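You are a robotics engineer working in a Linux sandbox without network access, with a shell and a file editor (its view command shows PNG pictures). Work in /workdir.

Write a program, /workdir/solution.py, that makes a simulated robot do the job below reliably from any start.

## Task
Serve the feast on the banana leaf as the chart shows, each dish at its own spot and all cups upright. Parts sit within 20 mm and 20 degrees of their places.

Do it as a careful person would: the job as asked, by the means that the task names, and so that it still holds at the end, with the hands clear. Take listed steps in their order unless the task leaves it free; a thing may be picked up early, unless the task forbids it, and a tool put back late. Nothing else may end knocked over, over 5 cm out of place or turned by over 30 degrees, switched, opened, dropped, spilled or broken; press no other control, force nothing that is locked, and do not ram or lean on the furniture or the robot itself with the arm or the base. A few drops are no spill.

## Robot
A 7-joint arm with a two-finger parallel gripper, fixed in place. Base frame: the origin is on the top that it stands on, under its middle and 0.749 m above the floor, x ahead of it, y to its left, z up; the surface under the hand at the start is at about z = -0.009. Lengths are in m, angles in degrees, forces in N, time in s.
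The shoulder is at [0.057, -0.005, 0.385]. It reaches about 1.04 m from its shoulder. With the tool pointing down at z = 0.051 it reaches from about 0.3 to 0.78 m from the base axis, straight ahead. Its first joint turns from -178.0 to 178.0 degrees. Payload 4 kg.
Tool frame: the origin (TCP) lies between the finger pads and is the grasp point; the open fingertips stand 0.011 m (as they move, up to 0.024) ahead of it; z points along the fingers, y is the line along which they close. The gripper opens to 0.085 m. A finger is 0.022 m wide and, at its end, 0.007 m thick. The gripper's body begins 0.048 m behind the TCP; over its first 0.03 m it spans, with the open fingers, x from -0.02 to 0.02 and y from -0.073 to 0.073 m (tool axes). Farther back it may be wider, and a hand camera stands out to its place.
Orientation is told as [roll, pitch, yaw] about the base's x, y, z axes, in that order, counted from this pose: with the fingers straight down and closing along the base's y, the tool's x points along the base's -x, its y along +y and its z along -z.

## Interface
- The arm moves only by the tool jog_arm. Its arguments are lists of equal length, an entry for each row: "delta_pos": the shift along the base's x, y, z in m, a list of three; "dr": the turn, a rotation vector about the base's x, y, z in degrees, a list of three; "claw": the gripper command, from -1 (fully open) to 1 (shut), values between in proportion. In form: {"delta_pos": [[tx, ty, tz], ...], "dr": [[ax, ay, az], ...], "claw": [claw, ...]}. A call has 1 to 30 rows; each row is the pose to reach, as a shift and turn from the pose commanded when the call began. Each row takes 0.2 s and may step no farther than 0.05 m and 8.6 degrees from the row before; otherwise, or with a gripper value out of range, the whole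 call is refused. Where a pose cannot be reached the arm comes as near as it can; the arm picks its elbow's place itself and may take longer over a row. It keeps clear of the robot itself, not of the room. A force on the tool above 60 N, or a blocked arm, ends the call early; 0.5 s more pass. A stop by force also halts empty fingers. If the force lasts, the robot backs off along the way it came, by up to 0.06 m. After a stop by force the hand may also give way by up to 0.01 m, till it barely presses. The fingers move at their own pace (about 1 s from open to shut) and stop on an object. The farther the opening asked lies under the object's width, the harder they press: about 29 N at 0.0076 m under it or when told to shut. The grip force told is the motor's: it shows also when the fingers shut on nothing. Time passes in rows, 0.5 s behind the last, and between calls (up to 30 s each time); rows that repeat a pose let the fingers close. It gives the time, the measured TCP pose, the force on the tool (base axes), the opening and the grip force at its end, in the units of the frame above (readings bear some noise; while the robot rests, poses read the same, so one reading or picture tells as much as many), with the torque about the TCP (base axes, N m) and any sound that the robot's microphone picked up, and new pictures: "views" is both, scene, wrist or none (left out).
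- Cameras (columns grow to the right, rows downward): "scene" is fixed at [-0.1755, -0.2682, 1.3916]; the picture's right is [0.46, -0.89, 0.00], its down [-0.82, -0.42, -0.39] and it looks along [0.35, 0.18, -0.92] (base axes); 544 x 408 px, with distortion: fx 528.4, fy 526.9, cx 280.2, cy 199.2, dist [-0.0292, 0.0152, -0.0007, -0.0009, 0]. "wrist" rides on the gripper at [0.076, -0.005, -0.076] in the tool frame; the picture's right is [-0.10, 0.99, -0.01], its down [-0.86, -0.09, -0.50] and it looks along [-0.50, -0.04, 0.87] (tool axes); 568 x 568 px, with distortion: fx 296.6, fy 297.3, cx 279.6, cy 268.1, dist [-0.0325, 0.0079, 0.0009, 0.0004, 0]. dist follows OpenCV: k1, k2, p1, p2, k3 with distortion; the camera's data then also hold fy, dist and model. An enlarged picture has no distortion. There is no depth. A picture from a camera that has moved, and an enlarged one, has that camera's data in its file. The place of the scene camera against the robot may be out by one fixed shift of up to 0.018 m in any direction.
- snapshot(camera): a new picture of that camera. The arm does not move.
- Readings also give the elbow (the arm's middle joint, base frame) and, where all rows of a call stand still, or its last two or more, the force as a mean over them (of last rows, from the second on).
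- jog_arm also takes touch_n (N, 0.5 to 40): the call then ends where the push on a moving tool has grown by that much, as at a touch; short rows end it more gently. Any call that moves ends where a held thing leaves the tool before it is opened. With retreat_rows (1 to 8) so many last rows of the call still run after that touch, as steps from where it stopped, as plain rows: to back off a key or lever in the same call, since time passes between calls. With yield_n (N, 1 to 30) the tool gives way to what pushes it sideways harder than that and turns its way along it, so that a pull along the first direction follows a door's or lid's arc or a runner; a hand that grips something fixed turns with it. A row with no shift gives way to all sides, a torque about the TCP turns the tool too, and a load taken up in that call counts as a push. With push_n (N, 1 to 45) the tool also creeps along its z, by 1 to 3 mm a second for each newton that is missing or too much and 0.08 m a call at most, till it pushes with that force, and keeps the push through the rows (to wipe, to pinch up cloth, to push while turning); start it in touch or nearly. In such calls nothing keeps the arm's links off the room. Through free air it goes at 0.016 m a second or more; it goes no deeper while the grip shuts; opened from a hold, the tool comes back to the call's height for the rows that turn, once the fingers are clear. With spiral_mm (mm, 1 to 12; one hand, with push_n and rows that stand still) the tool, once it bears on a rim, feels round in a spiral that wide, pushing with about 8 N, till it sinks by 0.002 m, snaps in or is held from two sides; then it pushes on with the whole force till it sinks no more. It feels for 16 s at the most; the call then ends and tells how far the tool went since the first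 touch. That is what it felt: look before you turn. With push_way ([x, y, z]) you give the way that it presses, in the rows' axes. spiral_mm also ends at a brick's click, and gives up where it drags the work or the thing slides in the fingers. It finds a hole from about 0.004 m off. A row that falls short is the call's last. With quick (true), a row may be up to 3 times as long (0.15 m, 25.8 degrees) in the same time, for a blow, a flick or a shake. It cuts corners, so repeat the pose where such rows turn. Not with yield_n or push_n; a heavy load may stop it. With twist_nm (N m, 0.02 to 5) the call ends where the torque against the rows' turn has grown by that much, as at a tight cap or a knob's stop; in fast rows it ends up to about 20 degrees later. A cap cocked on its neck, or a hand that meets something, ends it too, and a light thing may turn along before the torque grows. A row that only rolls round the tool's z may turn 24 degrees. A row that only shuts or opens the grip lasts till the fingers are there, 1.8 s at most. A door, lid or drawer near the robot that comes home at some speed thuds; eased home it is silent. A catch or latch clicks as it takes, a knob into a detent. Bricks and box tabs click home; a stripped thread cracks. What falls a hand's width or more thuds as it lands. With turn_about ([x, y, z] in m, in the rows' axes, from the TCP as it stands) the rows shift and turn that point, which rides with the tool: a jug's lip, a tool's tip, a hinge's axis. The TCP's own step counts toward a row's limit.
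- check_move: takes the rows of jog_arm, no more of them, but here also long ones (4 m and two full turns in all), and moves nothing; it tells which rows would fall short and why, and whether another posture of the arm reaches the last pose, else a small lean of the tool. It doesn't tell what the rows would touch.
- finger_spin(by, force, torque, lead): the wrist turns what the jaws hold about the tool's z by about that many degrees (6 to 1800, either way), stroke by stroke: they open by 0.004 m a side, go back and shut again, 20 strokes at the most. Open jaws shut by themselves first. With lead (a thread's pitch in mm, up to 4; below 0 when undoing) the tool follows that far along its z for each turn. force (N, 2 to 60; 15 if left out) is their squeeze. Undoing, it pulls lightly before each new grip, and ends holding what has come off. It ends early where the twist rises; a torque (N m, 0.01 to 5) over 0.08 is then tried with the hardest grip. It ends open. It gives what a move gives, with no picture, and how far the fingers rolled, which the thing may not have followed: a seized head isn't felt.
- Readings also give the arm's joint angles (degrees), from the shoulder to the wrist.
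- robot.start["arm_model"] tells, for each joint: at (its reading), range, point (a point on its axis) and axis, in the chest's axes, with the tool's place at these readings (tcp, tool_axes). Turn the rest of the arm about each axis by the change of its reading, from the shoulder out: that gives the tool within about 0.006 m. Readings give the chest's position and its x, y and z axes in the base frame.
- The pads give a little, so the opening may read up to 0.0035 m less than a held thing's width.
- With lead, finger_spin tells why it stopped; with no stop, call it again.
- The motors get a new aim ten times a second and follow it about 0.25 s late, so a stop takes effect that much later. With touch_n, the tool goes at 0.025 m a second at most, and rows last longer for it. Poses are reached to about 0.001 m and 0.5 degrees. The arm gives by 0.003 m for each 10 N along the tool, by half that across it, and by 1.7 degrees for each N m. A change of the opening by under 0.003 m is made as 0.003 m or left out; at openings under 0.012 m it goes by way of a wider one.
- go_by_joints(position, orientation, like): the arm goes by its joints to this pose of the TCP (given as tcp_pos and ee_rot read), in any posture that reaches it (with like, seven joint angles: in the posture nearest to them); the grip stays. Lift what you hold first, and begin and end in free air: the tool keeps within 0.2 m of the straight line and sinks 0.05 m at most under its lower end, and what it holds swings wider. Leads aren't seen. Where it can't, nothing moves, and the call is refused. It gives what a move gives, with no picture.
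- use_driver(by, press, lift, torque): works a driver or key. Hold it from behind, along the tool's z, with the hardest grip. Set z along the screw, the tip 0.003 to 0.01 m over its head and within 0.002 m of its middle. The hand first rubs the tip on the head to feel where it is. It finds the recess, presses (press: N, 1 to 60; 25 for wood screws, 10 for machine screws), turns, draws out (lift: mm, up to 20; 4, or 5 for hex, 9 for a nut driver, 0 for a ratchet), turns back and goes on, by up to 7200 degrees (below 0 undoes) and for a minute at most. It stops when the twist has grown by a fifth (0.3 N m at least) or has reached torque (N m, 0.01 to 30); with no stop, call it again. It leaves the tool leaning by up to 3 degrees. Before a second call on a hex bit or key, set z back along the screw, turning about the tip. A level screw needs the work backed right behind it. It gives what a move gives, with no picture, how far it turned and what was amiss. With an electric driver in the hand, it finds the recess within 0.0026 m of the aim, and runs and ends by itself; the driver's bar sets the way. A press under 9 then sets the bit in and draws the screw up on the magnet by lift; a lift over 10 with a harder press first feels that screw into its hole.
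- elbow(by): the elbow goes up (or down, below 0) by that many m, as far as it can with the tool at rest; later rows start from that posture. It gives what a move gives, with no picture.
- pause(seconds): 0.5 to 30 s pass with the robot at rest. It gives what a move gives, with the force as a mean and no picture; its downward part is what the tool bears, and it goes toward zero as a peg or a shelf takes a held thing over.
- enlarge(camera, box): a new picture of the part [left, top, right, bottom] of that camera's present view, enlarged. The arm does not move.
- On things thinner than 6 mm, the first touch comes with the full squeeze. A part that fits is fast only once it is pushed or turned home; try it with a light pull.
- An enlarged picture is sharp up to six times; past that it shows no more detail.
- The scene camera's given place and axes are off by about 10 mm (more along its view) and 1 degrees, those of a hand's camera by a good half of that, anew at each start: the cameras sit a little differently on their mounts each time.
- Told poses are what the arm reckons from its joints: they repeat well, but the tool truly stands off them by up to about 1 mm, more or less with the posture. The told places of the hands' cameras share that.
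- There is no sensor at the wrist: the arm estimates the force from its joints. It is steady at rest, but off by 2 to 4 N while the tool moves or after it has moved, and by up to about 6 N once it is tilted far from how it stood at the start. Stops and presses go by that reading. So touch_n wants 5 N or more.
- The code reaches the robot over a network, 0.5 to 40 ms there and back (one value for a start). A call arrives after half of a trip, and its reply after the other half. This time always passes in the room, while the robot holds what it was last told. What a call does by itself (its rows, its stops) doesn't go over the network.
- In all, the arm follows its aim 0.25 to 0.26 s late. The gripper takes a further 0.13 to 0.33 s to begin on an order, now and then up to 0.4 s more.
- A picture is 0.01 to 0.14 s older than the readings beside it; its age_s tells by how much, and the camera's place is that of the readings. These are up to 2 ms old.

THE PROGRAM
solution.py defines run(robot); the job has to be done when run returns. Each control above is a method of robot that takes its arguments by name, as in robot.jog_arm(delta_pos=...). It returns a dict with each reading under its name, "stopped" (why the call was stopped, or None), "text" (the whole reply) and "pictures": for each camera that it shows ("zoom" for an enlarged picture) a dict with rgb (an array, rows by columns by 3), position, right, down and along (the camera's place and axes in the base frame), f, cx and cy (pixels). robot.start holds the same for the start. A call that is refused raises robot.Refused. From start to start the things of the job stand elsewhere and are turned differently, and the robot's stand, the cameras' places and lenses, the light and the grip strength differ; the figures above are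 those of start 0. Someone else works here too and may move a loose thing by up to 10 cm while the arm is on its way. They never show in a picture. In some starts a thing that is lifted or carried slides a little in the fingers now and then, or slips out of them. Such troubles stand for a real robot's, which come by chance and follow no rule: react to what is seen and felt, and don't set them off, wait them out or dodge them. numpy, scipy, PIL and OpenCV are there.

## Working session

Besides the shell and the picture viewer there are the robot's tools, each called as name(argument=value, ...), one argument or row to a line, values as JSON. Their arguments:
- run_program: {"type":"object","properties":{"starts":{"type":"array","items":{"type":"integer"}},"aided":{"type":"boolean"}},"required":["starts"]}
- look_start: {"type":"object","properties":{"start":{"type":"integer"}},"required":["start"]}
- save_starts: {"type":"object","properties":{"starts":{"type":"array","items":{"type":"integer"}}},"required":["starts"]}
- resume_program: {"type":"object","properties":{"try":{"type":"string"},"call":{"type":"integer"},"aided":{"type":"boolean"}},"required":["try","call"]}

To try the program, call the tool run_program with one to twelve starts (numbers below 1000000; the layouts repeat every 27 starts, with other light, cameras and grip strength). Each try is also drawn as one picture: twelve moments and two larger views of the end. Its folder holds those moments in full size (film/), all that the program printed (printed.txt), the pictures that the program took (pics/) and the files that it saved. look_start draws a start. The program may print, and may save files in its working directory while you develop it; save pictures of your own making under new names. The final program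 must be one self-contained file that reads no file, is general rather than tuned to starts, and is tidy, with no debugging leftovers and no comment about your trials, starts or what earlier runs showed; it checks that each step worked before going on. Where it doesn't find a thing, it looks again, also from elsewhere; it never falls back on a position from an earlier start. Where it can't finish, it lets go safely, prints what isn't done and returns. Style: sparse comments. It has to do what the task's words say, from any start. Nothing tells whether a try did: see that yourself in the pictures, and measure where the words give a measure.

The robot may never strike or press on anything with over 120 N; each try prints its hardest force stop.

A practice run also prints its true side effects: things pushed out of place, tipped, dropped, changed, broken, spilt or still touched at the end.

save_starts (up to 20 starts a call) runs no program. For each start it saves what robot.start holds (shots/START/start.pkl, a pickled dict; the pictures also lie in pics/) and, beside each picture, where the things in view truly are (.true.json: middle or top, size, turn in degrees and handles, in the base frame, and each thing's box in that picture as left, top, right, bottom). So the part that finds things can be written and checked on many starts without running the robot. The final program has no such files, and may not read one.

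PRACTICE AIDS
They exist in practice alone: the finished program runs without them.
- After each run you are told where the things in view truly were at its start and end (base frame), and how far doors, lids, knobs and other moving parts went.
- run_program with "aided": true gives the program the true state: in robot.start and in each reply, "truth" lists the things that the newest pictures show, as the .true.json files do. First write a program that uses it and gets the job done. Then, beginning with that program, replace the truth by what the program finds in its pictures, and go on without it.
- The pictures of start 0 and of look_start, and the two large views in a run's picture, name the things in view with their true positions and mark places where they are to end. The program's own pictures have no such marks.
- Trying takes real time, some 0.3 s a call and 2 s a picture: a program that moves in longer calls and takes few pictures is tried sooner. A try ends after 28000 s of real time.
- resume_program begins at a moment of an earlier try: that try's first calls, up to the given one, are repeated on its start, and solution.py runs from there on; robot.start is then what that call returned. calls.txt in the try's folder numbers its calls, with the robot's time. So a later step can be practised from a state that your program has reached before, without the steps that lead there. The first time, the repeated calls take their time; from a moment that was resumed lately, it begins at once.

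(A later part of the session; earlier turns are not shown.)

```bash
cd /workdir && cat src/00_head.py src/10_geometry.py src/20_camera.py
```

```text
"""Serve the banana leaf feast as its chart shows."""
from contextlib import suppress
from dataclasses import dataclass, replace
from functools import cached_property, reduce
from itertools import combinations, product

import cv2
import numpy as np
from scipy.optimize import least_squares, linear_sum_assignment
from scipy.spatial.transform import Rotation

X, Y, Z = np.eye(3)
PIVOT = np.array([0.06, 0.0, 0.0])  # foot of the arm's first axis
POST = np.array([-0.057, 0.17, 0.0])  # foot of the scene camera's post
PLATE, PLATE_HALF = np.array([0.015, 0.0425, 0.085]), np.array([0.106, 0.173, 0.017])  # the arm's mounting plate
DOWN = np.diag([1.0, -1.0, -1.0])  # fingers down, camera toward +x
TOLD_ZERO = np.diag([-1.0, 1.0, -1.0])
FULL_OPEN = 0.085
HIGH = 0.38
TALLEST = 0.06  # no dish stands higher over the leaf
FREE_LEFT, FREE_RIGHT, FREE_BEHIND = 0.66, 0.635, 0.17  # how far from the chart the arm may go
WALL_SLACK = 0.02
LEAF_LENGTH, LEAF_THICK, BOARD_THICK = 0.43, 0.002, 0.012


class Trouble(Exception):
    """A step did not work."""


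# ---------------------------------------------------------------- geometry

def norm(v):
    return np.linalg.norm(v, axis=-1)


def unit(v):
    return v / np.maximum(norm(v), 1e-12)[..., None]


def dot(a, b):
    return np.sum(a * b, axis=-1)


def heading(angle):
    return np.stack([np.cos(angle), np.sin(angle), np.zeros_like(angle)], -1)


def bearing(v):
    return np.arctan2(v[..., 1], v[..., 0])


def turn(vector):
    vector = np.array(vector, float)
    return Rotation.from_rotvec(vector.reshape(-1, 3)).as_matrix().reshape(vector.shape + (3,))


def turn_vector(matrix):
    flat = np.array(matrix).reshape(-1, 3, 3)
    return Rotation.from_matrix(flat).as_rotvec().reshape(matrix.shape[:-1])


def about(axis, angle):
    return turn(np.asarray(angle)[..., None] * axis)


def pose(place, axes=np.eye(3)):
    place = np.asarray(place)
    out = np.zeros(np.broadcast_shapes(place.shape[:-1], axes.shape[:-2]) + (4, 4))
    out[..., :3, :3], out[..., :3, 3], out[..., 3, 3] = axes, place, 1
    return out


def pos(frame):
    return frame[..., :3, 3]


def rot(frame):
    return frame[..., :3, :3]


def shifted(frame, by):
    return pose(pos(frame) + by, rot(frame))


def at_height(frame, z):
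    return shifted(frame, (z - pos(frame)[..., 2])[..., None] * Z)


def backed(frame, by):
    return shifted(frame, -by * frame[..., :3, 2])


def apply(frame, points):
    return points @ rot(frame).swapaxes(-1, -2) + pos(frame)[..., None, :]


def gap_between(a, b):
    return norm(pos(b) - pos(a)), norm(turn_vector(rot(b) @ rot(a).swapaxes(-1, -2)))


def fractions(distance, angle, step):
    count = int(max(np.max(distance) / step, np.max(angle) / np.radians(7.5))) + 1
    return np.arange(1, count + 1)[:, None] / count


def line(a, b, step=0.04):
    """Poses on the straight way from a to b; a and b may be stacks."""
    part = fractions(*gap_between(a, b), step)
    spin = turn_vector(rot(b) @ rot(a).swapaxes(-1, -2))[..., None, :]
    return pose(pos(a)[..., None, :] + part * (pos(b) - pos(a))[..., None, :],
                turn(part * spin) @ rot(a)[..., None, :, :])


def lean_to(way):
    """Rotation vector that takes straight down to the given way."""
    return unit(np.cross(-Z, way)) * np.arccos(np.clip(-way[..., 2:], -1, 1))


def to_polar(frame):
    """Bearing, radius and height about the first axis; lean (two numbers); wrist roll."""
    out = pos(frame) - PIVOT
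    local = about(Z, -bearing(out)) @ rot(frame)
    lean = lean_to(local[..., 2])
    roll = bearing((turn(-lean) @ local)[..., 0])
    return np.stack([bearing(out), norm(out[..., :2]), out[..., 2],
                     lean[..., 0], lean[..., 1], roll], -1)


def from_polar(polar):
    angle, radius, z, lean_x, lean_y, roll = np.moveaxis(np.asarray(polar, float), -1, 0)
    lean = turn(np.stack([lean_x, lean_y, 0 * z], -1))
    return pose(PIVOT + radius[..., None] * heading(angle) + z[..., None] * Z,
                about(Z, angle) @ lean @ about(Z, roll) @ DOWN)


def arc(a, b, step=0.04, tuck=0.0):
    """Poses on a swing round the base that never rolls the wrist through its end stop."""
    first, last = to_polar(a)[..., None, :], to_polar(b)[..., None, :]

    def along(part):
        polar = first + part * (last - first)
        polar[..., 1] += tuck * np.sin(np.pi * part[:, 0]) * (0.33 - polar[..., 1])
        return from_polar(polar)

    rough = along(np.linspace(0, 1, 9)[:, None])
    distance, angle = gap_between(rough[..., :-1, :, :], rough[..., 1:, :, :])
    return along(fractions(8 * distance, 8 * angle, step))


def joined(*legs):
    stack = np.broadcast_shapes(*(leg.shape[:-3] for leg in legs))
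    return np.concatenate([np.broadcast_to(leg, stack + leg.shape[-3:]) for leg in legs], -3)


def outside(*excesses):
    """Signed distance to a box or cylinder, from the excess over each of its bounds."""
    return (np.sqrt(sum(np.maximum(excess, 0) ** 2 for excess in excesses))
            + np.minimum(reduce(np.maximum, excesses), 0))


# ---------------------------------------------------------------- the robot's shape

def tip_ahead(opening):
    """How far the fingertips stand ahead of the TCP."""
    return np.sqrt(0.0575 ** 2 - (opening / 2 - 0.0057) ** 2) - 0.033


def hand_parts(opening):
    """The hand as tapered blocks, each given by its eight corners in tool axes."""
    pad, tip = opening / 2, tip_ahead(opening)
    finger = [(tip, -0.011, 0.011, pad, pad + 0.007),
              (tip - 0.006, -0.011, 0.011, pad, pad + 0.013),
              (tip - 0.037, -0.011, 0.011, pad, pad + 0.014),
              (tip - 0.044, -0.02, 0.02, pad, pad + 0.031),
              (-0.072, -0.02, 0.02, 0.35 * pad, 0.065 + 0.2 * pad),
              (-0.1, -0.02, 0.02, 0.0, 0.072)]
    other = [(z, x0, x1, -y0, -y1) for z, x0, x1, y0, y1 in finger]
    palm = [(-0.06, -0.03, 0.03, -0.02, 0.02), (-0.085, -0.038, 0.038, -0.04, 0.04)]
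    plug = [(z, -0.057, -0.03, -0.022, 0.022) for z in (-0.08, -0.125)]
    camera = [(z, 0.06, 0.1, -0.02, 0.02) for z in (-0.068, -0.115)]
    collar = [(z, -0.04, 0.073, -0.048, 0.048) for z in (-0.13, -0.165)]
    return [np.array([(x, y, z) for z, x0, x1, y0, y1 in ends for x in (x0, x1) for y in (y0, y1)])
            for part in (finger, other, palm, plug, camera, collar) for ends in zip(part, part[1:])]


def hand_points(opening, spacing):
    """Points on the hand's surface; the spacing grows with the distance from the tips."""
    points = []
    for corners in hand_parts(opening):
        block = corners.reshape(2, 2, 2, 3)
        step = spacing * (1 + 25 * (tip_ahead(opening) - corners[0, 2]))
        counts = [int(np.ceil(norm(np.diff(block, axis=k)).max() / step)) + 1 for k in range(3)]
        blend = [np.linspace([1, 0], [0, 1], count) for count in counts]
        shell = np.ones(counts, bool)
        shell[1:-1, 1:-1, 1:-1] = False
        points.append(np.einsum('ai,bj,ck,ijkn->abcn', *blend, block)[shell])
    return np.unique(np.vstack(points).round(4), axis=0)


def post_clearance(points):
    return norm((points - POST)[..., :2]) - 0.03


def body_clearance(points):
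    """Distance to the robot's own plate, pedestal, column and camera post."""
    x, y, z = np.moveaxis(points, -1, 0)
    return np.min([outside(*(abs(value - middle) - half for value, middle, half in zip((x, y, z), PLATE, PLATE_HALF))),
                   outside(np.hypot(x, y) - 0.105, z - 0.08),
                   outside(np.hypot(x - PIVOT[0], y) - 0.05, z - 0.44),
                   post_clearance(points)], 0)


# ---------------------------------------------------------------- pictures

def lookup(image, pixels):
    flat = np.ascontiguousarray(pixels, np.float32).reshape(-1, 2)
    rows = np.pad(flat, ((0, 512 - len(flat) % 512), (0, 0))).reshape(-1, 512, 2)
    values = cv2.remap(image, rows, None, cv2.INTER_LINEAR, borderMode=cv2.BORDER_REPLICATE)
    return values.reshape((-1,) + image.shape[2:])[:len(flat)].reshape(pixels.shape[:-1] + image.shape[2:])


def disc(radius):
    return cv2.getStructuringElement(cv2.MORPH_ELLIPSE, (2 * radius + 1,) * 2)


def greenness(tone):
    return tone[..., 1] - np.maximum(tone[..., 0], tone[..., 2])


def is_green(tone):
    return greenness(tone) > 0.2


def told_tool(reading):
    return pose(reading['tcp_pos'], Rotation.from_euler('xyz', reading['ee_rot'], True).as_matrix() @ TOLD_ZERO)


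def edge_field(tone):
    """Edge directions as vectors of twice their angle; sharp edges give about 1 at any contrast."""
    dx, dy = (cv2.Sobel(tone, cv2.CV_32F, *order, scale=1 / 8) for order in ((1, 0), (0, 1)))
    dx, dy = (d - 0.4 * d.mean(-1, keepdims=True) for d in (dx, dy))
    xx, yy, xy = dot(dx, dx), dot(dy, dy), dot(dx, dy)
    level = 2 * cv2.GaussianBlur(xx + yy, (0, 0), 2.5) + 10 * np.median((xx + yy)[::4, ::4]) + 3e-4
    return np.stack([xx - yy, 2 * xy], -1) / level[..., None]


class View:
    """A picture of the hand's camera, with the place from which it was taken."""

    def __init__(self, reading, calibration):
        picture = reading['pictures']['wrist']
        self.rgb = picture['rgb']
        self.focal = np.array([picture['f'], picture.get('fy', picture['f'])])
        self.middle = np.array([picture['cx'], picture['cy']]) - 0.5
        self.lens = np.array(picture.get('dist', np.zeros(5)), float)
        axes = np.c_[picture['right'], picture['down'], picture['along']]
        self.told = pose(picture['position'], turn(turn_vector(axes)))
        self.angles = np.radians(reading['joint angles'])
        self.frame = calibration.cameras([self])[0]
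        self.tool = calibration.error(self.angles) @ told_tool(reading)
        self.clear = np.pad(np.ones(np.subtract(self.rgb.shape[:2], 6), np.float32), 3)
        for corners in hand_parts(reading['gripper_width']):
            if corners[0, 2] > -0.065:
                self.cover(apply(self.tool, corners), 6 if calibration.values.any() else 18)

    @cached_property
    def tone(self):
        """Logarithm of the colours, so that differences do not depend on the light."""
        return np.log(cv2.GaussianBlur(self.rgb.astype(np.float32), (0, 0), 0.6) + 12)

    @cached_property
    def edges(self):
        return edge_field(self.tone) * self.clear[..., None]

    @property
    def eye(self):
        return pos(self.frame)

    def cover(self, points, margin, wholly=True):
        hull = cv2.convexHull(self.project(points).round().astype(np.int32))
        cv2.polylines(self.clear, [hull], True, 0, 2 * margin)
        if wholly:
            cv2.fillConvexPoly(self.clear, hull, 0)

    def project(self, points):
        local = (points - self.eye) @ rot(self.frame)
        depth = np.maximum(local[..., 2], 0.05 * norm(local))
        x, y = local[..., 0] / depth, local[..., 1] / depth
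        k1, k2, p1, p2, k3 = self.lens
        r2 = np.minimum(x * x + y * y, 3)
        gain = 1 + r2 * (k1 + r2 * (k2 + r2 * k3)) + 2 * p1 * y + 2 * p2 * x
        return np.stack([x * gain + p2 * r2, y * gain + p1 * r2], -1) * self.focal + self.middle

    def local_rays(self, pixels):
        bent = ((pixels - self.middle) / self.focal).reshape(-1, 1, 2)
        flat = cv2.undistortPoints(bent, np.eye(3), self.lens)[:, 0]
        return unit(np.c_[flat, np.ones(len(flat))])

    def sees(self, points):
        return lookup(self.clear, self.project(points)) > 0.99

    def sample(self, points):
        """The tone at these points, and whether they are in sight."""
        pixels = self.project(points)
        return lookup(self.tone, pixels), lookup(self.clear, pixels) > 0.99

    @cached_property
    def features(self):
        """Rays and descriptors of key points, and whether each lies amid green."""
        sift = cv2.SIFT_create(900, contrastThreshold=0.02, enable_precise_upscale=True)
        keys, codes = sift.detectAndCompute(cv2.cvtColor(self.rgb, cv2.COLOR_RGB2GRAY),
                                            self.clear.astype(np.uint8))
        if len(keys) < 2:
            return None
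        pixels = np.array([key.pt for key in keys])
        green = cv2.blur(is_green(self.tone).astype(np.float32), (61, 61))
        return self.local_rays(pixels), codes, lookup(green, pixels) > 0.25


class Matches:
    """Key points that were found again in a second view."""

    def __init__(self, views):
        rows = []
        usable = [(k, view.features) for k, view in enumerate(views) if view.features]
        for (i, (rays_i, codes_i, green)), (j, (rays_j, codes_j, _)) in combinations(usable, 2):
            if norm(views[i].eye - views[j].eye) > 0.05:
                rows += [(i, j, green[a.queryIdx], *rays_i[a.queryIdx], *rays_j[a.trainIdx])
                         for a, b in cv2.BFMatcher().knnMatch(codes_i, codes_j, k=2)
                         if a.distance < 0.78 * b.distance]
        self.rows = np.reshape(rows, (-1, 9))
        self.rows = self.rows[abs(self.misses(np.array([view.frame for view in views]))) < 0.04]

    def rays(self, cameras):
        for side in range(2):
            frames = cameras[self.rows[:, side].astype(int)]
            yield pos(frames), dot(rot(frames), self.rows[:, None, 3 + 3 * side:6 + 3 * side])

    def misses(self, cameras):
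        """The angles by which paired rays fail to meet."""
        (eye_a, a), (eye_b, b) = self.rays(cameras)
        base = eye_b - eye_a
        return dot(np.cross(a, b), base) / np.hypot(norm(np.cross(base, a)), norm(np.cross(base, b)))

    def green_points(self, cameras):
        """Where the rays of the key points that lie amid green meet."""
        (eye_a, a), (eye_b, b) = self.rays(cameras)
        normal = np.cross(a, b)
        depth = dot(np.cross(eye_b - eye_a, b), normal) / np.maximum(dot(normal, normal), 1e-9)
        good = (abs(self.misses(cameras)) < 0.003) & (norm(normal) > 0.15) & (depth > 0.1) & (depth < 1.2)
        return (eye_a + a * depth[:, None])[good & (self.rows[:, 2] > 0)]


class Calibration:
    """Corrections to the camera's told seat on the hand and to the told joint angles."""

    SPREAD = np.repeat([0.007, 0.01, 0.0015], [3, 3, 7])

    def __init__(self, kinematics):
        self.kinematics = kinematics
        self.values = np.zeros(13)

    def error(self, angles):
        """What takes told poses of the hand to true ones, in these postures."""
        told, true = (self.kinematics.forward(angles.reshape(-1, 7) + by)[0] for by in (0, self.values[6:]))
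        return (true @ np.linalg.inv(told)).reshape(angles.shape[:-1] + (4, 4))

    def cameras(self, views):
        return (self.error(np.array([view.angles for view in views])) @ np.array([view.told for view in views])
                @ pose(self.values[:3], turn(self.values[3:6])))

    def adjust(self, views):
        """Make the rays of the views meet; give the points amid green where they do."""
        def misfit(x, tolerance):
            self.values = x * self.SPREAD
            misses = matches.misses(self.cameras(views)) / tolerance
            return np.r_[0.5 * np.sign(misses) * np.sqrt(np.log1p(misses ** 2)), x]

        matches = Matches(views)
        x = np.zeros(13)
        for tolerance in (0.008, 0.003, 0.0012):
            x = least_squares(misfit, x, args=(tolerance,), diff_step=1e-5, ftol=1e-5).x
        self.values = x * self.SPREAD
        cameras = self.cameras(views)
        for view, frame in zip(views, cameras):
            view.frame = frame
        return matches.green_points(cameras)
```

```bash
cd /workdir && cat src/70_task.py
```

```text
# ---------------------------------------------------------------- looking about

class Scout:
    """Takes the pictures from which the setting and the dishes are known."""

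    def __init__(self, pilot):
        self.pilot, self.arm, self.room = pilot, pilot.arm, pilot.room
        self.dishes, self.finder, self.leaf_in_doubt = [], None, False

    @property
    def lost(self):
        return [dish for dish in self.dishes if dish.lost]

    def explore(self):
        """Read the chart, measure the leaf and find the dishes."""
        views, middle = self.find_setting()
        for nearness in (1.0, 1.15, 0.85):
            views += self.survey(middle, nearness, with_chart=True)
            try:
                self.room.chart = Chart(views, self.arm.calibration.adjust(views))
                white, outline, icons = self.room.chart.read(views)
                self.room.measure(views, outline)
                self.dishes = lay_out(icons, self.room)
            except Trouble as trouble:
                print(f'Looking again: {trouble}.')
                continue
            self.finder = Finder(self.room, white, self.dishes)
            self.find_in(views)
            keep(self)  # DEV
            return
        raise Trouble('the chart and the leaf could not be made out')

    def find_setting(self):
        """Look round from high up till the chart and the leaf are found."""
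        arm = self.arm
        angle = to_polar(arm.tool)[0]
        lifted = shifted(arm.tool, 0.03 * Z - 0.02 * heading(angle))
        arm.follow([lifted, pose(PIVOT + 0.38 * heading(angle) + 0.42 * Z, rot(arm.tool))])
        views = []
        near, far = np.radians(50), 0.3 * abs(angle) - np.radians(50)  # the work is likelier on the hand's side
        for sweep, lean in ((np.linspace(near, far, 6), 0.42), (1.2 * np.linspace(far, near, 7), 0.6)):
            for step in sweep * (1 if angle > 0 else -1):
                if self.pilot.travel(from_polar([[step, 0.33, 0.46, 0, -lean, 0]]), opening=FULL_OPEN) is not None:
                    views.append(arm.look())
            try:
                chart = Chart(views, arm.calibration.adjust(views))
                middle = chart.leaf_guess(views)[0]
            except Trouble:
                continue
            self.room.chart = chart
            return views, middle
        raise Trouble('the chart and the leaf were not found')

    def survey(self, middle, nearness=1.0, with_chart=False):
        """Pictures of the leaf and of all that stands round it."""
        chart = self.room.chart
        side = np.sign((pos(self.arm.tool) - middle) @ chart.right) * chart.right
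        distance = 0.0013 * self.pilot.focal / nearness
        stops = [(middle + u * side + v * chart.back, distance)
                 for u, v in ((0.4, 0.13), (0.42, -0.13), (0.21, -0.16), (0.2, 0.05), (0, -0.08),
                              (-0.2, 0.05), (-0.21, -0.16), (-0.42, -0.13), (-0.4, 0.13))]
        if with_chart:
            stops[4:4] = [(chart.middle, 1.15 * distance, unit(chart.back - 1.2 * Z - k * side))
                          for k in (0.55, 0, -0.55)]
        return [view for stop in stops if (view := self.pilot.look_at(*stop))]

    def survey_again(self):
        return self.survey(pos(self.room.board) - 0.04 * self.room.chart.back)

    def look_at_leaf(self):
        places = np.array([(0.12, 0.04, 0), (0.1, -0.07, 0), (0, 0, 0), (-0.1, -0.07, 0), (-0.12, 0.04, 0)])
        return [view for place in apply(self.room.leaf, places) if (view := self.pilot.look_at(place, 0.3))]

    def look_under_plate(self):
        """Slanting pictures of the ground that the robot's own plate hides from above."""
        sides = heading(np.radians((-90, -45, 0, 45, 90)))
        rim = (PLATE + np.clip(sides, -PLATE_HALF, PLATE_HALF)) * (1, 1, 0)
        return [view for place, side in zip(rim, sides) if (view := self.pilot.look_at(place, 0.27, unit(-side - Z)))]

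    def look_round(self, place, distance, count):
        """Pictures of a place from so many sides."""
        sides = heading(bearing(place - PIVOT) + np.pi / 2 + np.arange(count) * 2 * np.pi / count)
        return [view for side in sides if (view := self.pilot.look_at(place, distance, unit(0.25 * side - Z)))]

    def find_upright(self, views, least):
        return self.finder.identify(self.lost, self.finder.search(self.lost, views), least)

    def find_stray(self, dish, views):
        """Take a closer look at what may be the dish, tipped over or resting on another."""
        for stray in self.finder.strays(dish, views) if dish.lost else ():
            note('stray', dish.name, pos(stray.frame), stray.frame[:3, 2].round(2), round(dish.claim(stray), 2))  # DEV
            if dish.lost and dish.claim(stray) > 0.35:
                ways = unit(np.array([(0.9, 0, -1), (0.3, 0.4, -1), (-0.3, -0.4, -1), (-0.9, 0, -1)]))
                close = [view for way in ways @ about(Z, bearing(stray.frame[:3, 2])).T
                         if (view := self.pilot.look_at(pos(stray.frame), 0.25, way))]
                close += views * (len(close) < 3)
                rivals = [other for other in self.lost if other is dish
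                          or other.frame is not None and norm(pos(other.frame) - pos(stray.frame)) < 0.12]
                self.finder.identify(self.lost, sum((self.finder.strays(other, close) for other in rivals), []), 0.52)

    def find_faint(self, dish, views):
        """What hardly stands out from the ground counts as the dish if a second look agrees."""
        for faint in apart(self.finder.search([dish], views), 2):
            if dish.lost and dish.claim(faint) > 0.4:
                place = pos(faint.frame)
                again = self.finder.search([dish], self.look_round(place, 0.27, 4))
                self.finder.identify([dish], [body for body in again if norm(pos(body.frame) - place) < 0.02], 0.45)

    def find_in(self, views):
        self.find_upright(views, 0.6)
        for find in (self.find_stray, self.find_faint):
            for dish in self.lost:
                find(dish, views)

    def glance(self, focus=None):
        view = self.arm.look()
        self.finder.update(view, focus)
        self.leaf_in_doubt |= self.room.doubts_leaf(view)

    def follow_leaf(self, views):
        """If the views show that the leaf has moved, find it and every dish anew; tell whether it has."""
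        room, self.leaf_in_doubt = self.room, False
        with suppress(Trouble):
            if room.is_leaf_at(room.find_leaf(views)):
                return False
        views = views + self.survey_again()
        leaf = room.find_leaf(views)
        note('LEAF', room.on_leaf(pos(leaf)), np.degrees(bearing(leaf[:3, 0] @ rot(room.leaf))))  # DEV
        if room.is_leaf_at(leaf):
            return False
        print(f'The leaf has moved by {1000 * norm(pos(leaf) - pos(room.leaf)):.0f} mm; serving where it lies now.')
        change = leaf @ np.linalg.inv(room.leaf)
        for dish in self.dishes:
            if dish.frame is not None and room.ground(pos(dish.frame)) == room.level:
                dish.frame = change @ dish.frame
            dish.goal, dish.lost, dish.searches = change @ dish.goal, True, 0
        room.leaf = leaf
        self.find_in(views)
        return True

    def recover(self):
        """Look for the lost dishes: where they were, round about there, and then everywhere."""
        if self.leaf_in_doubt or sum(dish.searches < 1 for dish in self.lost) > 2:
            self.follow_leaf(self.look_at_leaf())
        sought = [dish for dish in self.lost if dish.searches < 1]
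        for dish in sought:
            views = []
            for distance, count in ((0.27, 2), (0.4, 3)):
                if dish.lost and dish.frame is not None:
                    note('recover', dish.name, distance)  # DEV
                    views += self.look_round(pos(dish.frame), distance, count)
                    self.find_upright(views, 0.68)
            self.find_stray(dish, views)
        for look in (self.survey_again, self.look_under_plate):
            if any(dish.lost for dish in sought):
                note('resurvey', look.__name__, [dish.name for dish in self.lost])  # DEV
                self.find_in(look())
        for dish in sought:
            dish.searches += dish.lost

    def inspect(self):
        """Find the leaf and all the dishes on it anew."""
        views = self.look_at_leaf()
        if self.follow_leaf(views):
            return
        for dish in self.dishes:
            dish.lost, dish.searches = True, 0
        for dish in self.find_upright(views, 0.5):
            if dish.shape.form == 'cube' and dish.is_served() and dish.tries < 5:
                if view := self.pilot.look_at(pos(dish.frame), 0.21):
                    self.finder.tell_face(dish, view)


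# ---------------------------------------------------------------- handling a dish

class Waiter:
    """Takes one dish from where it stands to another place."""

    def __init__(self, scout):
        self.scout, self.pilot, self.arm, self.room = scout, scout.pilot, scout.arm, scout.room
        self.load = None  # the dish between the fingers, with its pose against the tool

    def bodies(self, but):
        return [(dish.shape, dish.frame) for dish in self.scout.dishes if dish is not but and dish.frame is not None]

    def station(self, shape, frame, play=PICK_PLAY):
        return Station(self.pilot, shape, frame, play)

    def find_route(self, source, targets, bodies):
        routes = (set_out(self.pilot, source, target, bodies) for target in targets)
        return next(filter(None, routes), None) if np.isfinite(source.costs(bodies)).any() else None

    def bring(self, dish, targets):
        """Try to take the dish to the first target to which there is a way; give that target, or None."""
        bodies = self.bodies(dish)
        source = self.station(dish.shape, dish.frame)
        if source.costs(bodies).min() > 2.5:
            source = self.station(dish.shape, dish.frame, TIGHT_PLAY)
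        route = self.find_route(source, targets, bodies)
        if route is None:
            note('no route', dish.name)  # DEV
            return None
        dish.tries += 1
        missing = len(self.scout.lost)
        self.scout.glance(dish)
        if not dish.lost and (len(self.scout.lost) == missing or dish.tries % 3 == 0):
            self.transfer(dish, route)
        return route.target

    def pull_out(self, cup, places):
        """Take a lying cup by its rim and foot, and lay it at one of the places; tell whether there was a way."""
        drum, bodies = Shape('drum', cup.shape.grip, 2 * cup.shape.half[[0, 2, 1]]), self.bodies(cup)
        axes = about(Z, bearing(cup.frame[:3, 2]) - np.pi / 2)
        frames = pose(pos(cup.frame) + np.outer((0, 0.5, -0.5), drum.radius * axes[:, 0]), axes)
        source = min((self.station(drum, frame) for frame in frames), key=lambda each: each.costs(bodies).min())
        targets = (self.station(drum, pose(place + (drum.radius - LEAF_THICK) * Z, axes)) for place in places)
        if route := self.find_route(source, targets, bodies):
            seat = np.linalg.inv(cup.frame) @ source.frame
            self.scout.glance(cup)
            if not cup.lost:
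                held, cup.lost = replace(cup, shape=drum, frame=cup.frame @ seat), True
                self.transfer(held, route)
                cup.frame = held.frame @ np.linalg.inv(seat)
        return route is not None

    def transfer(self, dish, route):
        arm, source, target = self.arm, route.source, route.target
        mend = dish.frame @ np.linalg.inv(source.frame)
        start, hover = mend @ source.tool[route.take], mend @ source.hover(route.take)
        if not (arm.move(hover) and self.feel_to(start, 0.003) and self.clasp(dish)):
            note('PICK FAILED', dish.name, arm.reading['stopped'], arm.opening, gap_between(arm.tool, start))  # DEV
            print(f'No hold on the {dish.name}; looking for it again.')
            self.release(source.opening, hover)
            dish.lost = True
            return
        lifted = self.carry_along(line(start, route.way[0], 0.012))
        if lifted and self.carry_along(route.way) and self.set_down(dish, route):
            dish.frame, hover = target.frame, target.hover(route.give)
        elif self.holds() and self.carry_along(route.way[::-1]) and self.feel_to(start, 0.04):
            print(f'The {dish.name} did not get there and was put back.')
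        else:
            note('SLIPPED', dish.name, lifted, arm.reading['stopped'], pos(arm.tool))  # DEV
            print(f'The {dish.name} slipped out {"on the way" if lifted else "at the lift"}; looking for it again.')
            dish.frame, dish.lost = at_height(pose(pos(arm.tool)), self.room.level + dish.shape.half[2]), True
            hover = at_height(arm.tool, max(pos(hover)[2], pos(arm.tool)[2] + 0.03)) if lifted else hover
        self.release(target.opening, hover)
        self.scout.glance(dish)

    def feel_to(self, goal, slack):
        """Go straight to the goal, gently at the end; a touch short of it is tried once more."""
        arm = self.arm
        for _ in range(2):
            left = pos(arm.tool) - pos(goal)
            near = shifted(goal, unit(left) * min(norm(left), 0.01))
            arm.follow(joined(line(arm.tool, near, 0.005), line(near, goal, 0.002)), touch_n=7)
            note('feel', arm.reading['stopped'] is not None, (pos(arm.tool) - pos(goal)).round(4), arm.reading['ft_force'], arm.reading['gripper_force'])  # DEV
            if norm(pos(arm.tool) - pos(goal)) < 0.0025:
                break
        return norm(pos(arm.tool) - pos(goal)) < slack

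    def clasp(self, dish):
        """Close the fingers on the dish: on soft food by small steps, and no farther than it takes."""
        arm, shape = self.arm, dish.shape
        opening = shape.width + (0.002 if shape.is_soft else -0.004)
        enough = shape.grip * (1 + 0.2 * shape.is_soft * max(dish.tries - 2, 0))
        for _ in range(10 if shape.is_soft else 4):
            arm.grip(opening)
            if arm.squeeze() > enough:
                note('held', dish.name, round(shape.width, 4), round(1000 * (arm.asked - shape.width), 1), round(1000 * (arm.opening - shape.width), 1), arm.reading['gripper_force'])  # DEV
                self.load = replace(dish, frame=np.linalg.inv(arm.tool) @ dish.frame)
                return arm.opening < shape.width + 0.005
            opening = min(arm.opening - 0.0009, opening - 0.0004)
        return False

    def holds(self):
        """Tell whether the dish is still in the fingers; soft food may be held too lightly to be felt."""
        held = replace(self.load, frame=self.arm.tool @ self.load.frame)
        if PEEK and held.shape.is_soft: note('peek', held.name, round(self.arm.squeeze(), 2), self.scout.finder.confirm(replace(held), self.arm.look()), held.frame.ravel().round(5).tolist())  # DEV
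        return self.arm.squeeze() > 0.25 or held.shape.is_soft and self.scout.finder.confirm(held, self.arm.look())

    def carry_along(self, way):
        """Go the rest of the way for as long as the dish stays in the fingers."""
        arm = self.arm
        for _ in range(3):
            arrived = arm.follow(way[norm(pos(way) - pos(arm.tool)).argmin():])
            slid = arm.slid
            if not arrived: note('CARRY STOP', arm.reading['stopped'], arm.opening, arm.reading['gripper_force'])  # DEV
            if not self.holds():
                return False
            if not slid:
                break
        return arrived

    def set_down(self, dish, route):
        """Lower the held dish till it stands; after an early touch, a picture must show it standing there."""
        press = dish.shape.is_cup * (0.0005 + 0.002 * is_lying(route.source.frame))
        landed = self.feel_to(shifted(route.end, -press * Z), 0.014)
        return landed or self.scout.finder.confirm(replace(dish, frame=route.target.frame), self.arm.look(), 0.01)

    def release(self, opening, hover):
        self.arm.grip(opening)
        self.load = None
        self.arm.move(hover, 0.015)

    def let_go(self):
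        """Put down whatever is held right where it is."""
        here = self.arm.tool
        if self.load and self.holds():
            self.feel_to(at_height(here, self.room.level), 0)
            self.release(self.arm.opening + PICK_PLAY, here)


# ---------------------------------------------------------------- the job

class Feast:
    """Decides which dish is moved next, and where to."""

    def __init__(self, scout, waiter):
        self.scout, self.waiter, self.room, self.dishes = scout, waiter, scout.room, scout.dishes
        self.spots = Spots(scout.pilot, self.dishes)

    def match_twins(self):
        """Give dishes that are alike the spots that are nearer to them."""
        for a, b in combinations(self.dishes, 2):
            if a.name == b.name and not (a.lost or b.lost):
                gaps = np.sqrt(norm(pos(np.array([[a.frame], [b.frame]])) - pos(np.array([a.goal, b.goal]))))
                if gaps.trace() > gaps[::-1].trace() + 0.02:
                    a.frame, b.frame, a.parking, b.parking = b.frame, a.frame, b.parking, a.parking

    def is_free(self, dish):
        there = replace(dish, frame=dish.goal)
        return all(spacing(other, there) > 0.003 for other in self.dishes if other is not dish and not other.lost)

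    def can_take(self, dish):
        """Tell whether the dish is known, not given up, and has no other resting on it."""
        return not dish.lost and dish.tries < 12 and not any(
            other.bottom > dish.bottom + 0.01 and spacing(dish, other) < -0.008 for other in self.scout.finder.known)

    def free_places(self, dish):
        """Places on the bare board that have room round them and are easy to reach."""
        room = self.room
        places = Sheet(room.board, (-0.6, -0.3), (0.6, 0.15), 0.015).points.reshape(-1, 3)
        bodies = self.waiter.bodies(dish) + [(other.shape, other.goal) for other in self.dishes]
        gaps = np.min([shape.distance(frame, places) for shape, frame in bodies]
                      + [self.scout.pilot.fixed_gap(places + 0.08 * Z) - 0.06, 0.03 - room.off_board(places)], 0)
        worth = (np.minimum(gaps, 0.1) - 0.05 * norm(places - pos(dish.frame))
                 - 0.5 * np.maximum(0, abs(norm(places - PIVOT) - 0.43) - 0.1))
        worth[(gaps < dish.shape.radius + 0.02) | (room.off_board(places) > -0.045)] = -np.inf
        chosen = []
        while len(chosen) < 3 and np.isfinite(worth).any():
            chosen.append(places[worth.argmax()])
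            worth[norm(places - chosen[-1]) < 0.12] = -np.inf
        return chosen

    def parking(self, dish):
        """Stations to set a dish aside at: upright, or else lying so that it is easy to stand up."""
        def station(place, axes):
            return self.waiter.station(shape, self.scout.finder.resting(shape, place, axes)[0])

        shape, places, bodies = dish.shape, self.free_places(dish), self.waiter.bodies(dish)
        yield from (station(place, rot(dish.goal)) for place in places)
        if is_lying(dish.frame) and not dish.parked:
            lying = (station(place, about(Z, bearing(place - PIVOT) + way) @ about(Y, np.pi / 2))
                     for way in np.radians(range(45, 360, 45)) for place in places)
            yield from sorted(lying, key=lambda each: each.costs(bodies)[abs(each.tilt) < shape.flattest].min())

    def put_in_place(self, dish):
        if self.is_free(dish): note('--- serve', dish.name, dish.tries, pos(dish.frame))  # DEV
        return self.is_free(dish) and self.waiter.bring(dish, [self.spots.stations[dish]]) is not None

    def set_aside(self, dish):
        note('--- park?', dish.name, dish.parked)  # DEV
        if station := self.waiter.bring(dish, self.parking(dish)):
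            note('parked at', pos(station.frame), station.frame[:3, 2])  # DEV
            dish.parking = pos(station.frame)
        return station is not None

    def hindrances(self, dish):
        """The dishes that leave the hand the least room at this one or, once it is parked, at its spot."""
        station = self.spots.stations[dish] if dish.parked else self.waiter.station(dish.shape, dish.frame)
        distance = {other: spacing(station, other) for other in self.scout.finder.known if other is not dish}
        near = sorted((other for other in distance if distance[other] < 0.13), key=distance.get)
        if not near or not len(station.usable):
            return []
        gaps = np.array([station.gaps([(other.shape, other.frame)], station.usable) for other in near])
        grip = np.argmin(station.cost[station.usable] + np.minimum(narrowness(gaps), 4).sum(0))
        return [near[k] for k in np.argsort(np.minimum(gaps[:, grip], 0.01), kind='stable')[:4]]

    def make_room(self, dish):
        """Pull a lying cup out of its corner, or else set neighbours aside till the dish can be moved."""
        dish.tries += 3
        if dish.shape.is_cup and abs(dish.frame[2, 2]) < 0.2 and self.waiter.pull_out(dish, self.free_places(dish)):
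            return
        for other in self.hindrances(dish):
            note('--- make room', dish.name, other.name)  # DEV
            if self.can_take(other) and self.set_aside(other):
                self.scout.recover()
                if dish.lost or (self.put_in_place if dish.parked else self.set_aside)(dish):
                    return

    def step(self):
        """Serve a dish, or else set one aside; tell whether there was anything to try."""
        if self.spots.leaf is not self.room.leaf:
            self.spots = Spots(self.scout.pilot, self.dishes)
        self.match_twins()
        served = [dish for dish in self.dishes if dish.is_served()]
        waiting = [dish for dish in self.dishes if dish not in served and self.can_take(dish)]
        waiting.sort(key=lambda dish: (dish.tries // 3, self.room.ground(pos(dish.frame)) < self.room.level,
                                       -self.room.on_leaf(pos(dish.goal))[1]))
        bearable = max(self.spots.hardship(served) + 0.2, 1.0)
        if any(self.put_in_place(dish) for dish in waiting if self.spots.hardship(served + [dish]) <= bearable):
            return True
        if waiting and not any(self.set_aside(dish) for dish in waiting if is_lying(dish.frame) or not dish.parked):
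            self.make_room(min(waiting, key=lambda dish: (dish.parked, dish.tries)))
        return bool(waiting)

    def work(self):
        """Go on for as long as there is anything to try; tell whether there was."""
        for count in range(100):
            self.scout.recover()
            if not self.step():
                break
        return count > 0

    def serve(self):
        self.work()
        for _ in range(5):
            self.scout.inspect()
            if not self.work():
                break


def run(robot):
    scout = Scout(Pilot(Arm(robot), Room()))
    waiter = Waiter(scout)
    try:
        scout.explore()
        Feast(scout, waiter).serve()
    except (Trouble, robot.Refused) as trouble:
        print(f'Stopped: {trouble}.')
        waiter.let_go()
    scout.pilot.rise()
    left = [dish.name for dish in scout.dishes if not dish.is_served(0.015, np.radians(17))]
    if scout.dishes: keep(scout, 'end')  # DEV
    if left or not scout.dishes:
        print(f'Not served: {", ".join(left) or "the whole feast"}.')
    else:
        print('The feast is served.')
```

```bash
cd /workdir && cat src/50_arm.py src/60_travel.py
```

```text
# ---------------------------------------------------------------- the arm

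class Kinematics:
    """Foretells, for many poses or ways at once, the postures that the arm will take."""

    def __init__(self, start):
        model = start['arm_model']
        chest = pose(start['chest position'], np.array(start['chest axes']).T)
        self.points = apply(chest, np.array(model['point']))
        self.axes = unit(np.array(model['axis']) @ rot(chest).T)
        self.tool = chest @ pose(model['tcp'], turn(turn_vector(np.array(model['tool_axes']).T)))
        self.zero = np.radians(model['at'])
        self.low, self.high = np.radians(model['range']).T
        self.twists = np.zeros((7, 4, 4))
        self.twists[:, :3, :3] = np.cross(np.eye(3), self.axes[:, None])
        self.twists[:, :3, 3] = np.cross(self.points, self.axes)

    def forward(self, angles):
        by = (angles - self.zero)[..., None, None]
        links = np.eye(4) + np.sin(by) * self.twists + (1 - np.cos(by)) * (self.twists @ self.twists)
        for k in range(1, 7):
            links[:, k] = links[:, k - 1] @ links[:, k]
        joints = dot(rot(links), self.points[:, None]) + pos(links)
        return links[:, 6] @ self.tool, joints, dot(rot(links), self.axes[:, None])

    def solve(self, angles, goals, rounds):
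        """The nearest postures that reach the goals, their joints' places, and which of them do."""
        for left in range(rounds, -1, -1):
            tool, joints, axes = self.forward(angles)
            spin = 0.5 * np.cross(rot(tool), rot(goals), axisa=-2, axisb=-2).sum(-2)
            error = np.concatenate([pos(goals) - pos(tool), 0.3 * spin], -1)
            if not left or norm(error).max() < 5e-4:
                return angles, joints, norm(error) < 1.5e-3
            slope = np.concatenate([np.cross(axes, pos(tool)[:, None] - joints), 0.3 * axes], -1)
            for _ in range(2):
                square = slope.swapaxes(1, 2) @ slope + 1e-4 * np.eye(6)
                step = (slope @ np.linalg.solve(square, error[..., None]))[..., 0]
                slope[np.where(step > 0, angles >= self.high, angles <= self.low)] = 0
            step /= np.maximum(1, abs(step).max(-1, keepdims=True) / 0.4)
            angles = np.clip(angles + step, self.low, self.high)

    def postures(self, goals):
        """For each goal, postures with the elbow up and to either side, and which the arm can get into."""
        polar = to_polar(goals)
        seeds = np.array([[[angle + side, 0.5, 1.5 * side, 1.6, -side, 1.0, np.clip(roll, -2.6, 2.6)]
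                           for side in (0, -0.35, 0.35, -0.8, 0.8)]
                          for angle, roll in polar[:, [0, 5]]])
        angles, joints, found = self.solve(seeds.reshape(-1, 7), np.repeat(goals, seeds.shape[1], 0), 20)
        found &= bearing(joints[:, 3] - PIVOT) < bearing(POST - PIVOT)
        return angles.reshape(seeds.shape), found.reshape(seeds.shape[:2])

    def strain(self, angles):
        room = np.minimum(angles - self.low, self.high - angles)
        return np.sum(np.maximum(0, 1 - room / 0.2) ** 2, -1)

    def rehearse(self, angles, ways, room):
        """The cost of each way (infinite where it can't be gone) and the posture at its end."""
        worst = np.zeros(len(ways))
        angles = np.array(np.broadcast_to(angles, (len(ways), 7)))
        for goals in ways.swapaxes(0, 1):
            live = np.flatnonzero(np.isfinite(worst))
            if not len(live):
                break
            after, joints, found = self.solve(angles[live], goals[live], 4)
            shoulder, elbow, wrist, flange = joints[:, [1, 3, 5, 6]].swapaxes(0, 1)
            upper = np.linspace(shoulder, elbow, 9)[3:]
            lower = np.concatenate([np.linspace(elbow, wrist, 7), np.linspace(wrist, flange, 4)[1:]])
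            gap = np.minimum(post_clearance(upper).min(0) - 0.01,
                             np.minimum(body_clearance(lower), room.clearance(lower)).min(0)) - 0.048
            jump = abs(after - angles[live]).max(-1)
            swivel = abs(unit(np.cross(elbow - shoulder, wrist - elbow))[:, 2])
            cost = (self.strain(after) + 3 * np.maximum(0, 1 - gap / 0.03) + 3 * np.maximum(0, jump - 0.35)
                    + 3 * np.maximum(0, swivel - 0.35) + 20 * norm(room.stray(lower)).max(0))
            worst[live] = np.where(found & (gap > 0), np.maximum(worst[live], cost), np.inf)
            angles[live] = after
        return worst, angles


class Arm:
    """Sends the moves and keeps the latest readings."""

    def __init__(self, robot):
        self.robot = robot
        self.kinematics = Kinematics(robot.start)
        self.calibration = Calibration(self.kinematics)
        self.reading = robot.start
        self.asked = FULL_OPEN
        self.knocks = 0

    @property
    def tool(self):
        return told_tool(self.reading)

    @property
    def angles(self):
        return np.radians(self.reading['joint angles'])

    @property
    def opening(self):
        return self.reading['gripper_width']

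    @property
    def slid(self):
        return 'held thing' in (self.reading['stopped'] or '')

    def record(self, reading, feeling=False):
        self.reading = reading
        self.knocks += bool(reading['stopped']) and not (feeling or self.slid)

    def rows(self, way):
        return dict(delta_pos=(pos(way) - pos(self.tool)).tolist(),
                    dr=np.degrees(turn_vector(rot(way) @ rot(self.tool).T)).tolist(),
                    claw=[float(1 - 2 * self.asked / FULL_OPEN)] * len(way))

    def arrived(self, goal):
        distance, angle = gap_between(self.tool, goal)
        return not self.reading['stopped'] and distance < 0.004 and angle < 0.03

    def follow(self, way, opening=None, **options):
        """Go along the poses; tell whether the last one was reached."""
        if opening is not None:
            self.asked = np.clip(opening, 0, FULL_OPEN)
        way = joined(*(line(a, b, 0.048) for a, b in zip([self.tool, *way], way)))
        for part in np.array_split(way, -(-len(way) // 30)):
            self.record(self.robot.jog_arm(**self.rows(part), **options), 'touch_n' in options)
            if not self.arrived(part[-1]):
                return False
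        return True

    def move(self, goal, step=0.04, **options):
        return self.follow(line(self.tool, goal, step), **options)

    def grip(self, opening):
        """Set the opening; a step that is too small for the gripper goes by way of a wider one."""
        if 0 < self.asked - opening < 0.003:
            self.follow(self.tool[None], self.asked + 0.0036)
        self.follow(self.tool[None], opening)

    def squeeze(self):
        """The grip force; a faint one is the mean of several readings."""
        forces = [self.reading['gripper_force']]
        while max(forces) < 3 and len(forces) < (4 if max(forces) > 0.2 else 2):
            self.grip(self.asked)
            forces.append(self.reading['gripper_force'])
        return np.mean(forces)

    def take_posture(self, goal, angles):
        told = Rotation.from_matrix(rot(goal) @ TOLD_ZERO).as_euler('xyz', degrees=True)
        try:
            self.record(self.robot.go_by_joints(position=pos(goal).tolist(), orientation=told.tolist(),
                                                like=np.degrees(angles).tolist()))
        except self.robot.Refused:
            return False
        return self.arrived(goal)

    def look(self):
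        self.reading = self.robot.jog_arm(**self.rows(self.tool[None]), views='wrist')
        return View(self.reading, self.calibration)


# ---------------------------------------------------------------- getting about

class Pilot:
    """Takes the empty hand from place to place, clear of the room and of the robot itself."""

    def __init__(self, arm, room):
        self.arm, self.room = arm, room
        self.hull = hand_points(FULL_OPEN, 0.015)
        first = View(arm.reading, arm.calibration)
        camera = np.linalg.inv(arm.tool) @ first.frame
        self.eye = pos(camera)
        self.gaze = rot(camera) @ first.local_rays(first.middle * (1, 0.67))[0]
        self.focal = first.focal[0]

    def fixed_gap(self, points):
        return np.minimum(self.room.clearance(points), body_clearance(points))

    def hand_gap(self, ways):
        points = apply(ways, self.hull)
        return np.minimum(self.fixed_gap(points), points[..., 2] - self.room.level - TALLEST).min(-1)

    def closeness(self, ways):
        gaps = self.hand_gap(ways)
        return crowding(gaps.min(-1), gaps, 0.04)

    def perch(self, frames):
        """Poses high over the given ones, where the arm is free to change its posture."""
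        polar = to_polar(frames)
        polar[..., :3] = np.clip(polar[..., :3], (-1.6, 0.38, HIGH), (1.5, 0.45, 0.46))
        polar[..., 3:5] *= 0.5
        perches = from_polar(polar)
        stray = self.room.stray(apply(perches, self.hull))
        return shifted(perches, -stray.max(-2, initial=0) - stray.min(-2, initial=0))

    def plan(self, goals, costs, tails, direct):
        """The cheapest way to a goal and on along its tail: cost, goal's index, way, posture to take first."""
        arm, kinematics = self.arm, self.arm.kinematics
        costs = costs + 0.1 * abs(to_polar(goals)[:, 5] - to_polar(arm.tool)[5])
        options = [(np.inf, None, None, None)]
        for lowest, tuck in ((0.0, 0.0), (0.15, 0.8), (HIGH, 0.5)) if direct else ():
            level = np.maximum(lowest, np.minimum(pos(goals)[:, 2], 0.2))
            first = at_height(arm.tool, np.maximum(level, pos(arm.tool)[2]))
            last = at_height(goals, np.maximum(level, pos(goals)[:, 2]))
            ways = joined(line(arm.tool, first), arc(first, last, tuck=tuck), line(last, goals))
            effort = self.closeness(ways) + lowest + kinematics.rehearse(arm.angles, joined(ways, tails), self.room)[0]
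            best = np.argmin(costs + effort)
            options.append((costs[best] + effort[best], best, ways[best], None))
            if options[-1][0] < costs.min() + 0.5:
                break
        else:
            perches = self.perch(goals)
            ways = arc(perches, goals)
            postures, real = kinematics.postures(perches)
            which = np.nonzero(real)[0]
            if len(which):
                effort = kinematics.rehearse(postures[real], joined(ways, tails)[which], self.room)[0]
                total = effort + 0.6 + (costs + self.closeness(ways))[which]
                best = np.argmin(total)
                options.append((total[best], which[best], ways[which[best]], postures[real][best]))
        return min(options, key=lambda option: option[0])

    def travel(self, goals, costs=0.0, tails=None, opening=None):
        """Go to the best goal from which its tail can be gone on; give its index, or None."""
        arm = self.arm
        for attempt in range(3):
            if arm.knocks > 1:
                raise Trouble('the arm has run into something more than once')
            cost, index, way, posture = self.plan(goals, costs, goals[:, None] if tails is None else tails, not attempt)
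            if not np.isfinite(cost):
                break
            note('travel', round(cost, 2), posture is not None, to_polar(goals[index]).round(2))  # DEV
            if posture is not None:
                self.rise()
            if (posture is None or arm.take_posture(self.perch(goals[index]), posture)) and arm.follow(way, opening):
                return index
            note('TRAVEL STOPPED', arm.reading['stopped'])  # DEV
            costs = costs + 2 * (np.arange(len(goals)) == index)
        return None

    def rise(self):
        arm = self.arm
        lifted = at_height(arm.tool, max(pos(arm.tool)[2], 0.15))
        arm.follow(joined(line(arm.tool, lifted), arc(lifted, self.perch(lifted))))

    def look_at(self, target, distance, way=-Z):
        """A picture of the target, taken as nearly along the given way as the arm allows."""
        outward = bearing(target - PIVOT)
        leans = np.array(list(product((0, -0.3, 0.3), (0, -0.3, 0.3, -0.6, 0.6), (0,))))
        rolls = np.radians((0, -50, 50, -100, 100, -150, 150))
        level = about(Z, outward + rolls) @ DOWN
        level = turn(-lean_to(level @ self.gaze)) @ level
        axes = (turn(lean_to(way) + leans @ about(Z, outward).T)[:, None] @ level).reshape(-1, 3, 3)
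        goals = pose(target - axes @ (self.eye + distance * self.gaze), axes)
        costs = (3 * norm(leans)[:, None] + 0.4 * abs(rolls)).ravel()
        fit = (self.hand_gap(goals) > 0.02) & within_reach(goals) & (apply(goals, self.hull)[..., 2].min(1) > 0.09)
        keep = np.flatnonzero(fit)[np.argsort(costs[fit])[:24]]
        if not len(keep) or self.travel(goals[keep], costs[keep], opening=FULL_OPEN) is None:
            return None
        return self.arm.look()


def tightness(gap, wanted, least):
    return np.where(gap > least, 3 * np.maximum(0, 1 - gap / wanted), np.inf)


def crowding(gaps, along, ample):
    """A cost for gaps that are narrower than those at the two ends of a way must be."""
    wanted = np.clip(along[..., [0, -1]].min(-1), 0.004, ample)
    return tightness(gaps, wanted, 0.4 * wanted)


def within_reach(frames):
    span = norm(pos(backed(frames, 0.31)) - PIVOT - 0.385 * Z)
    return (span > 0.252) & (span < 0.728)
```

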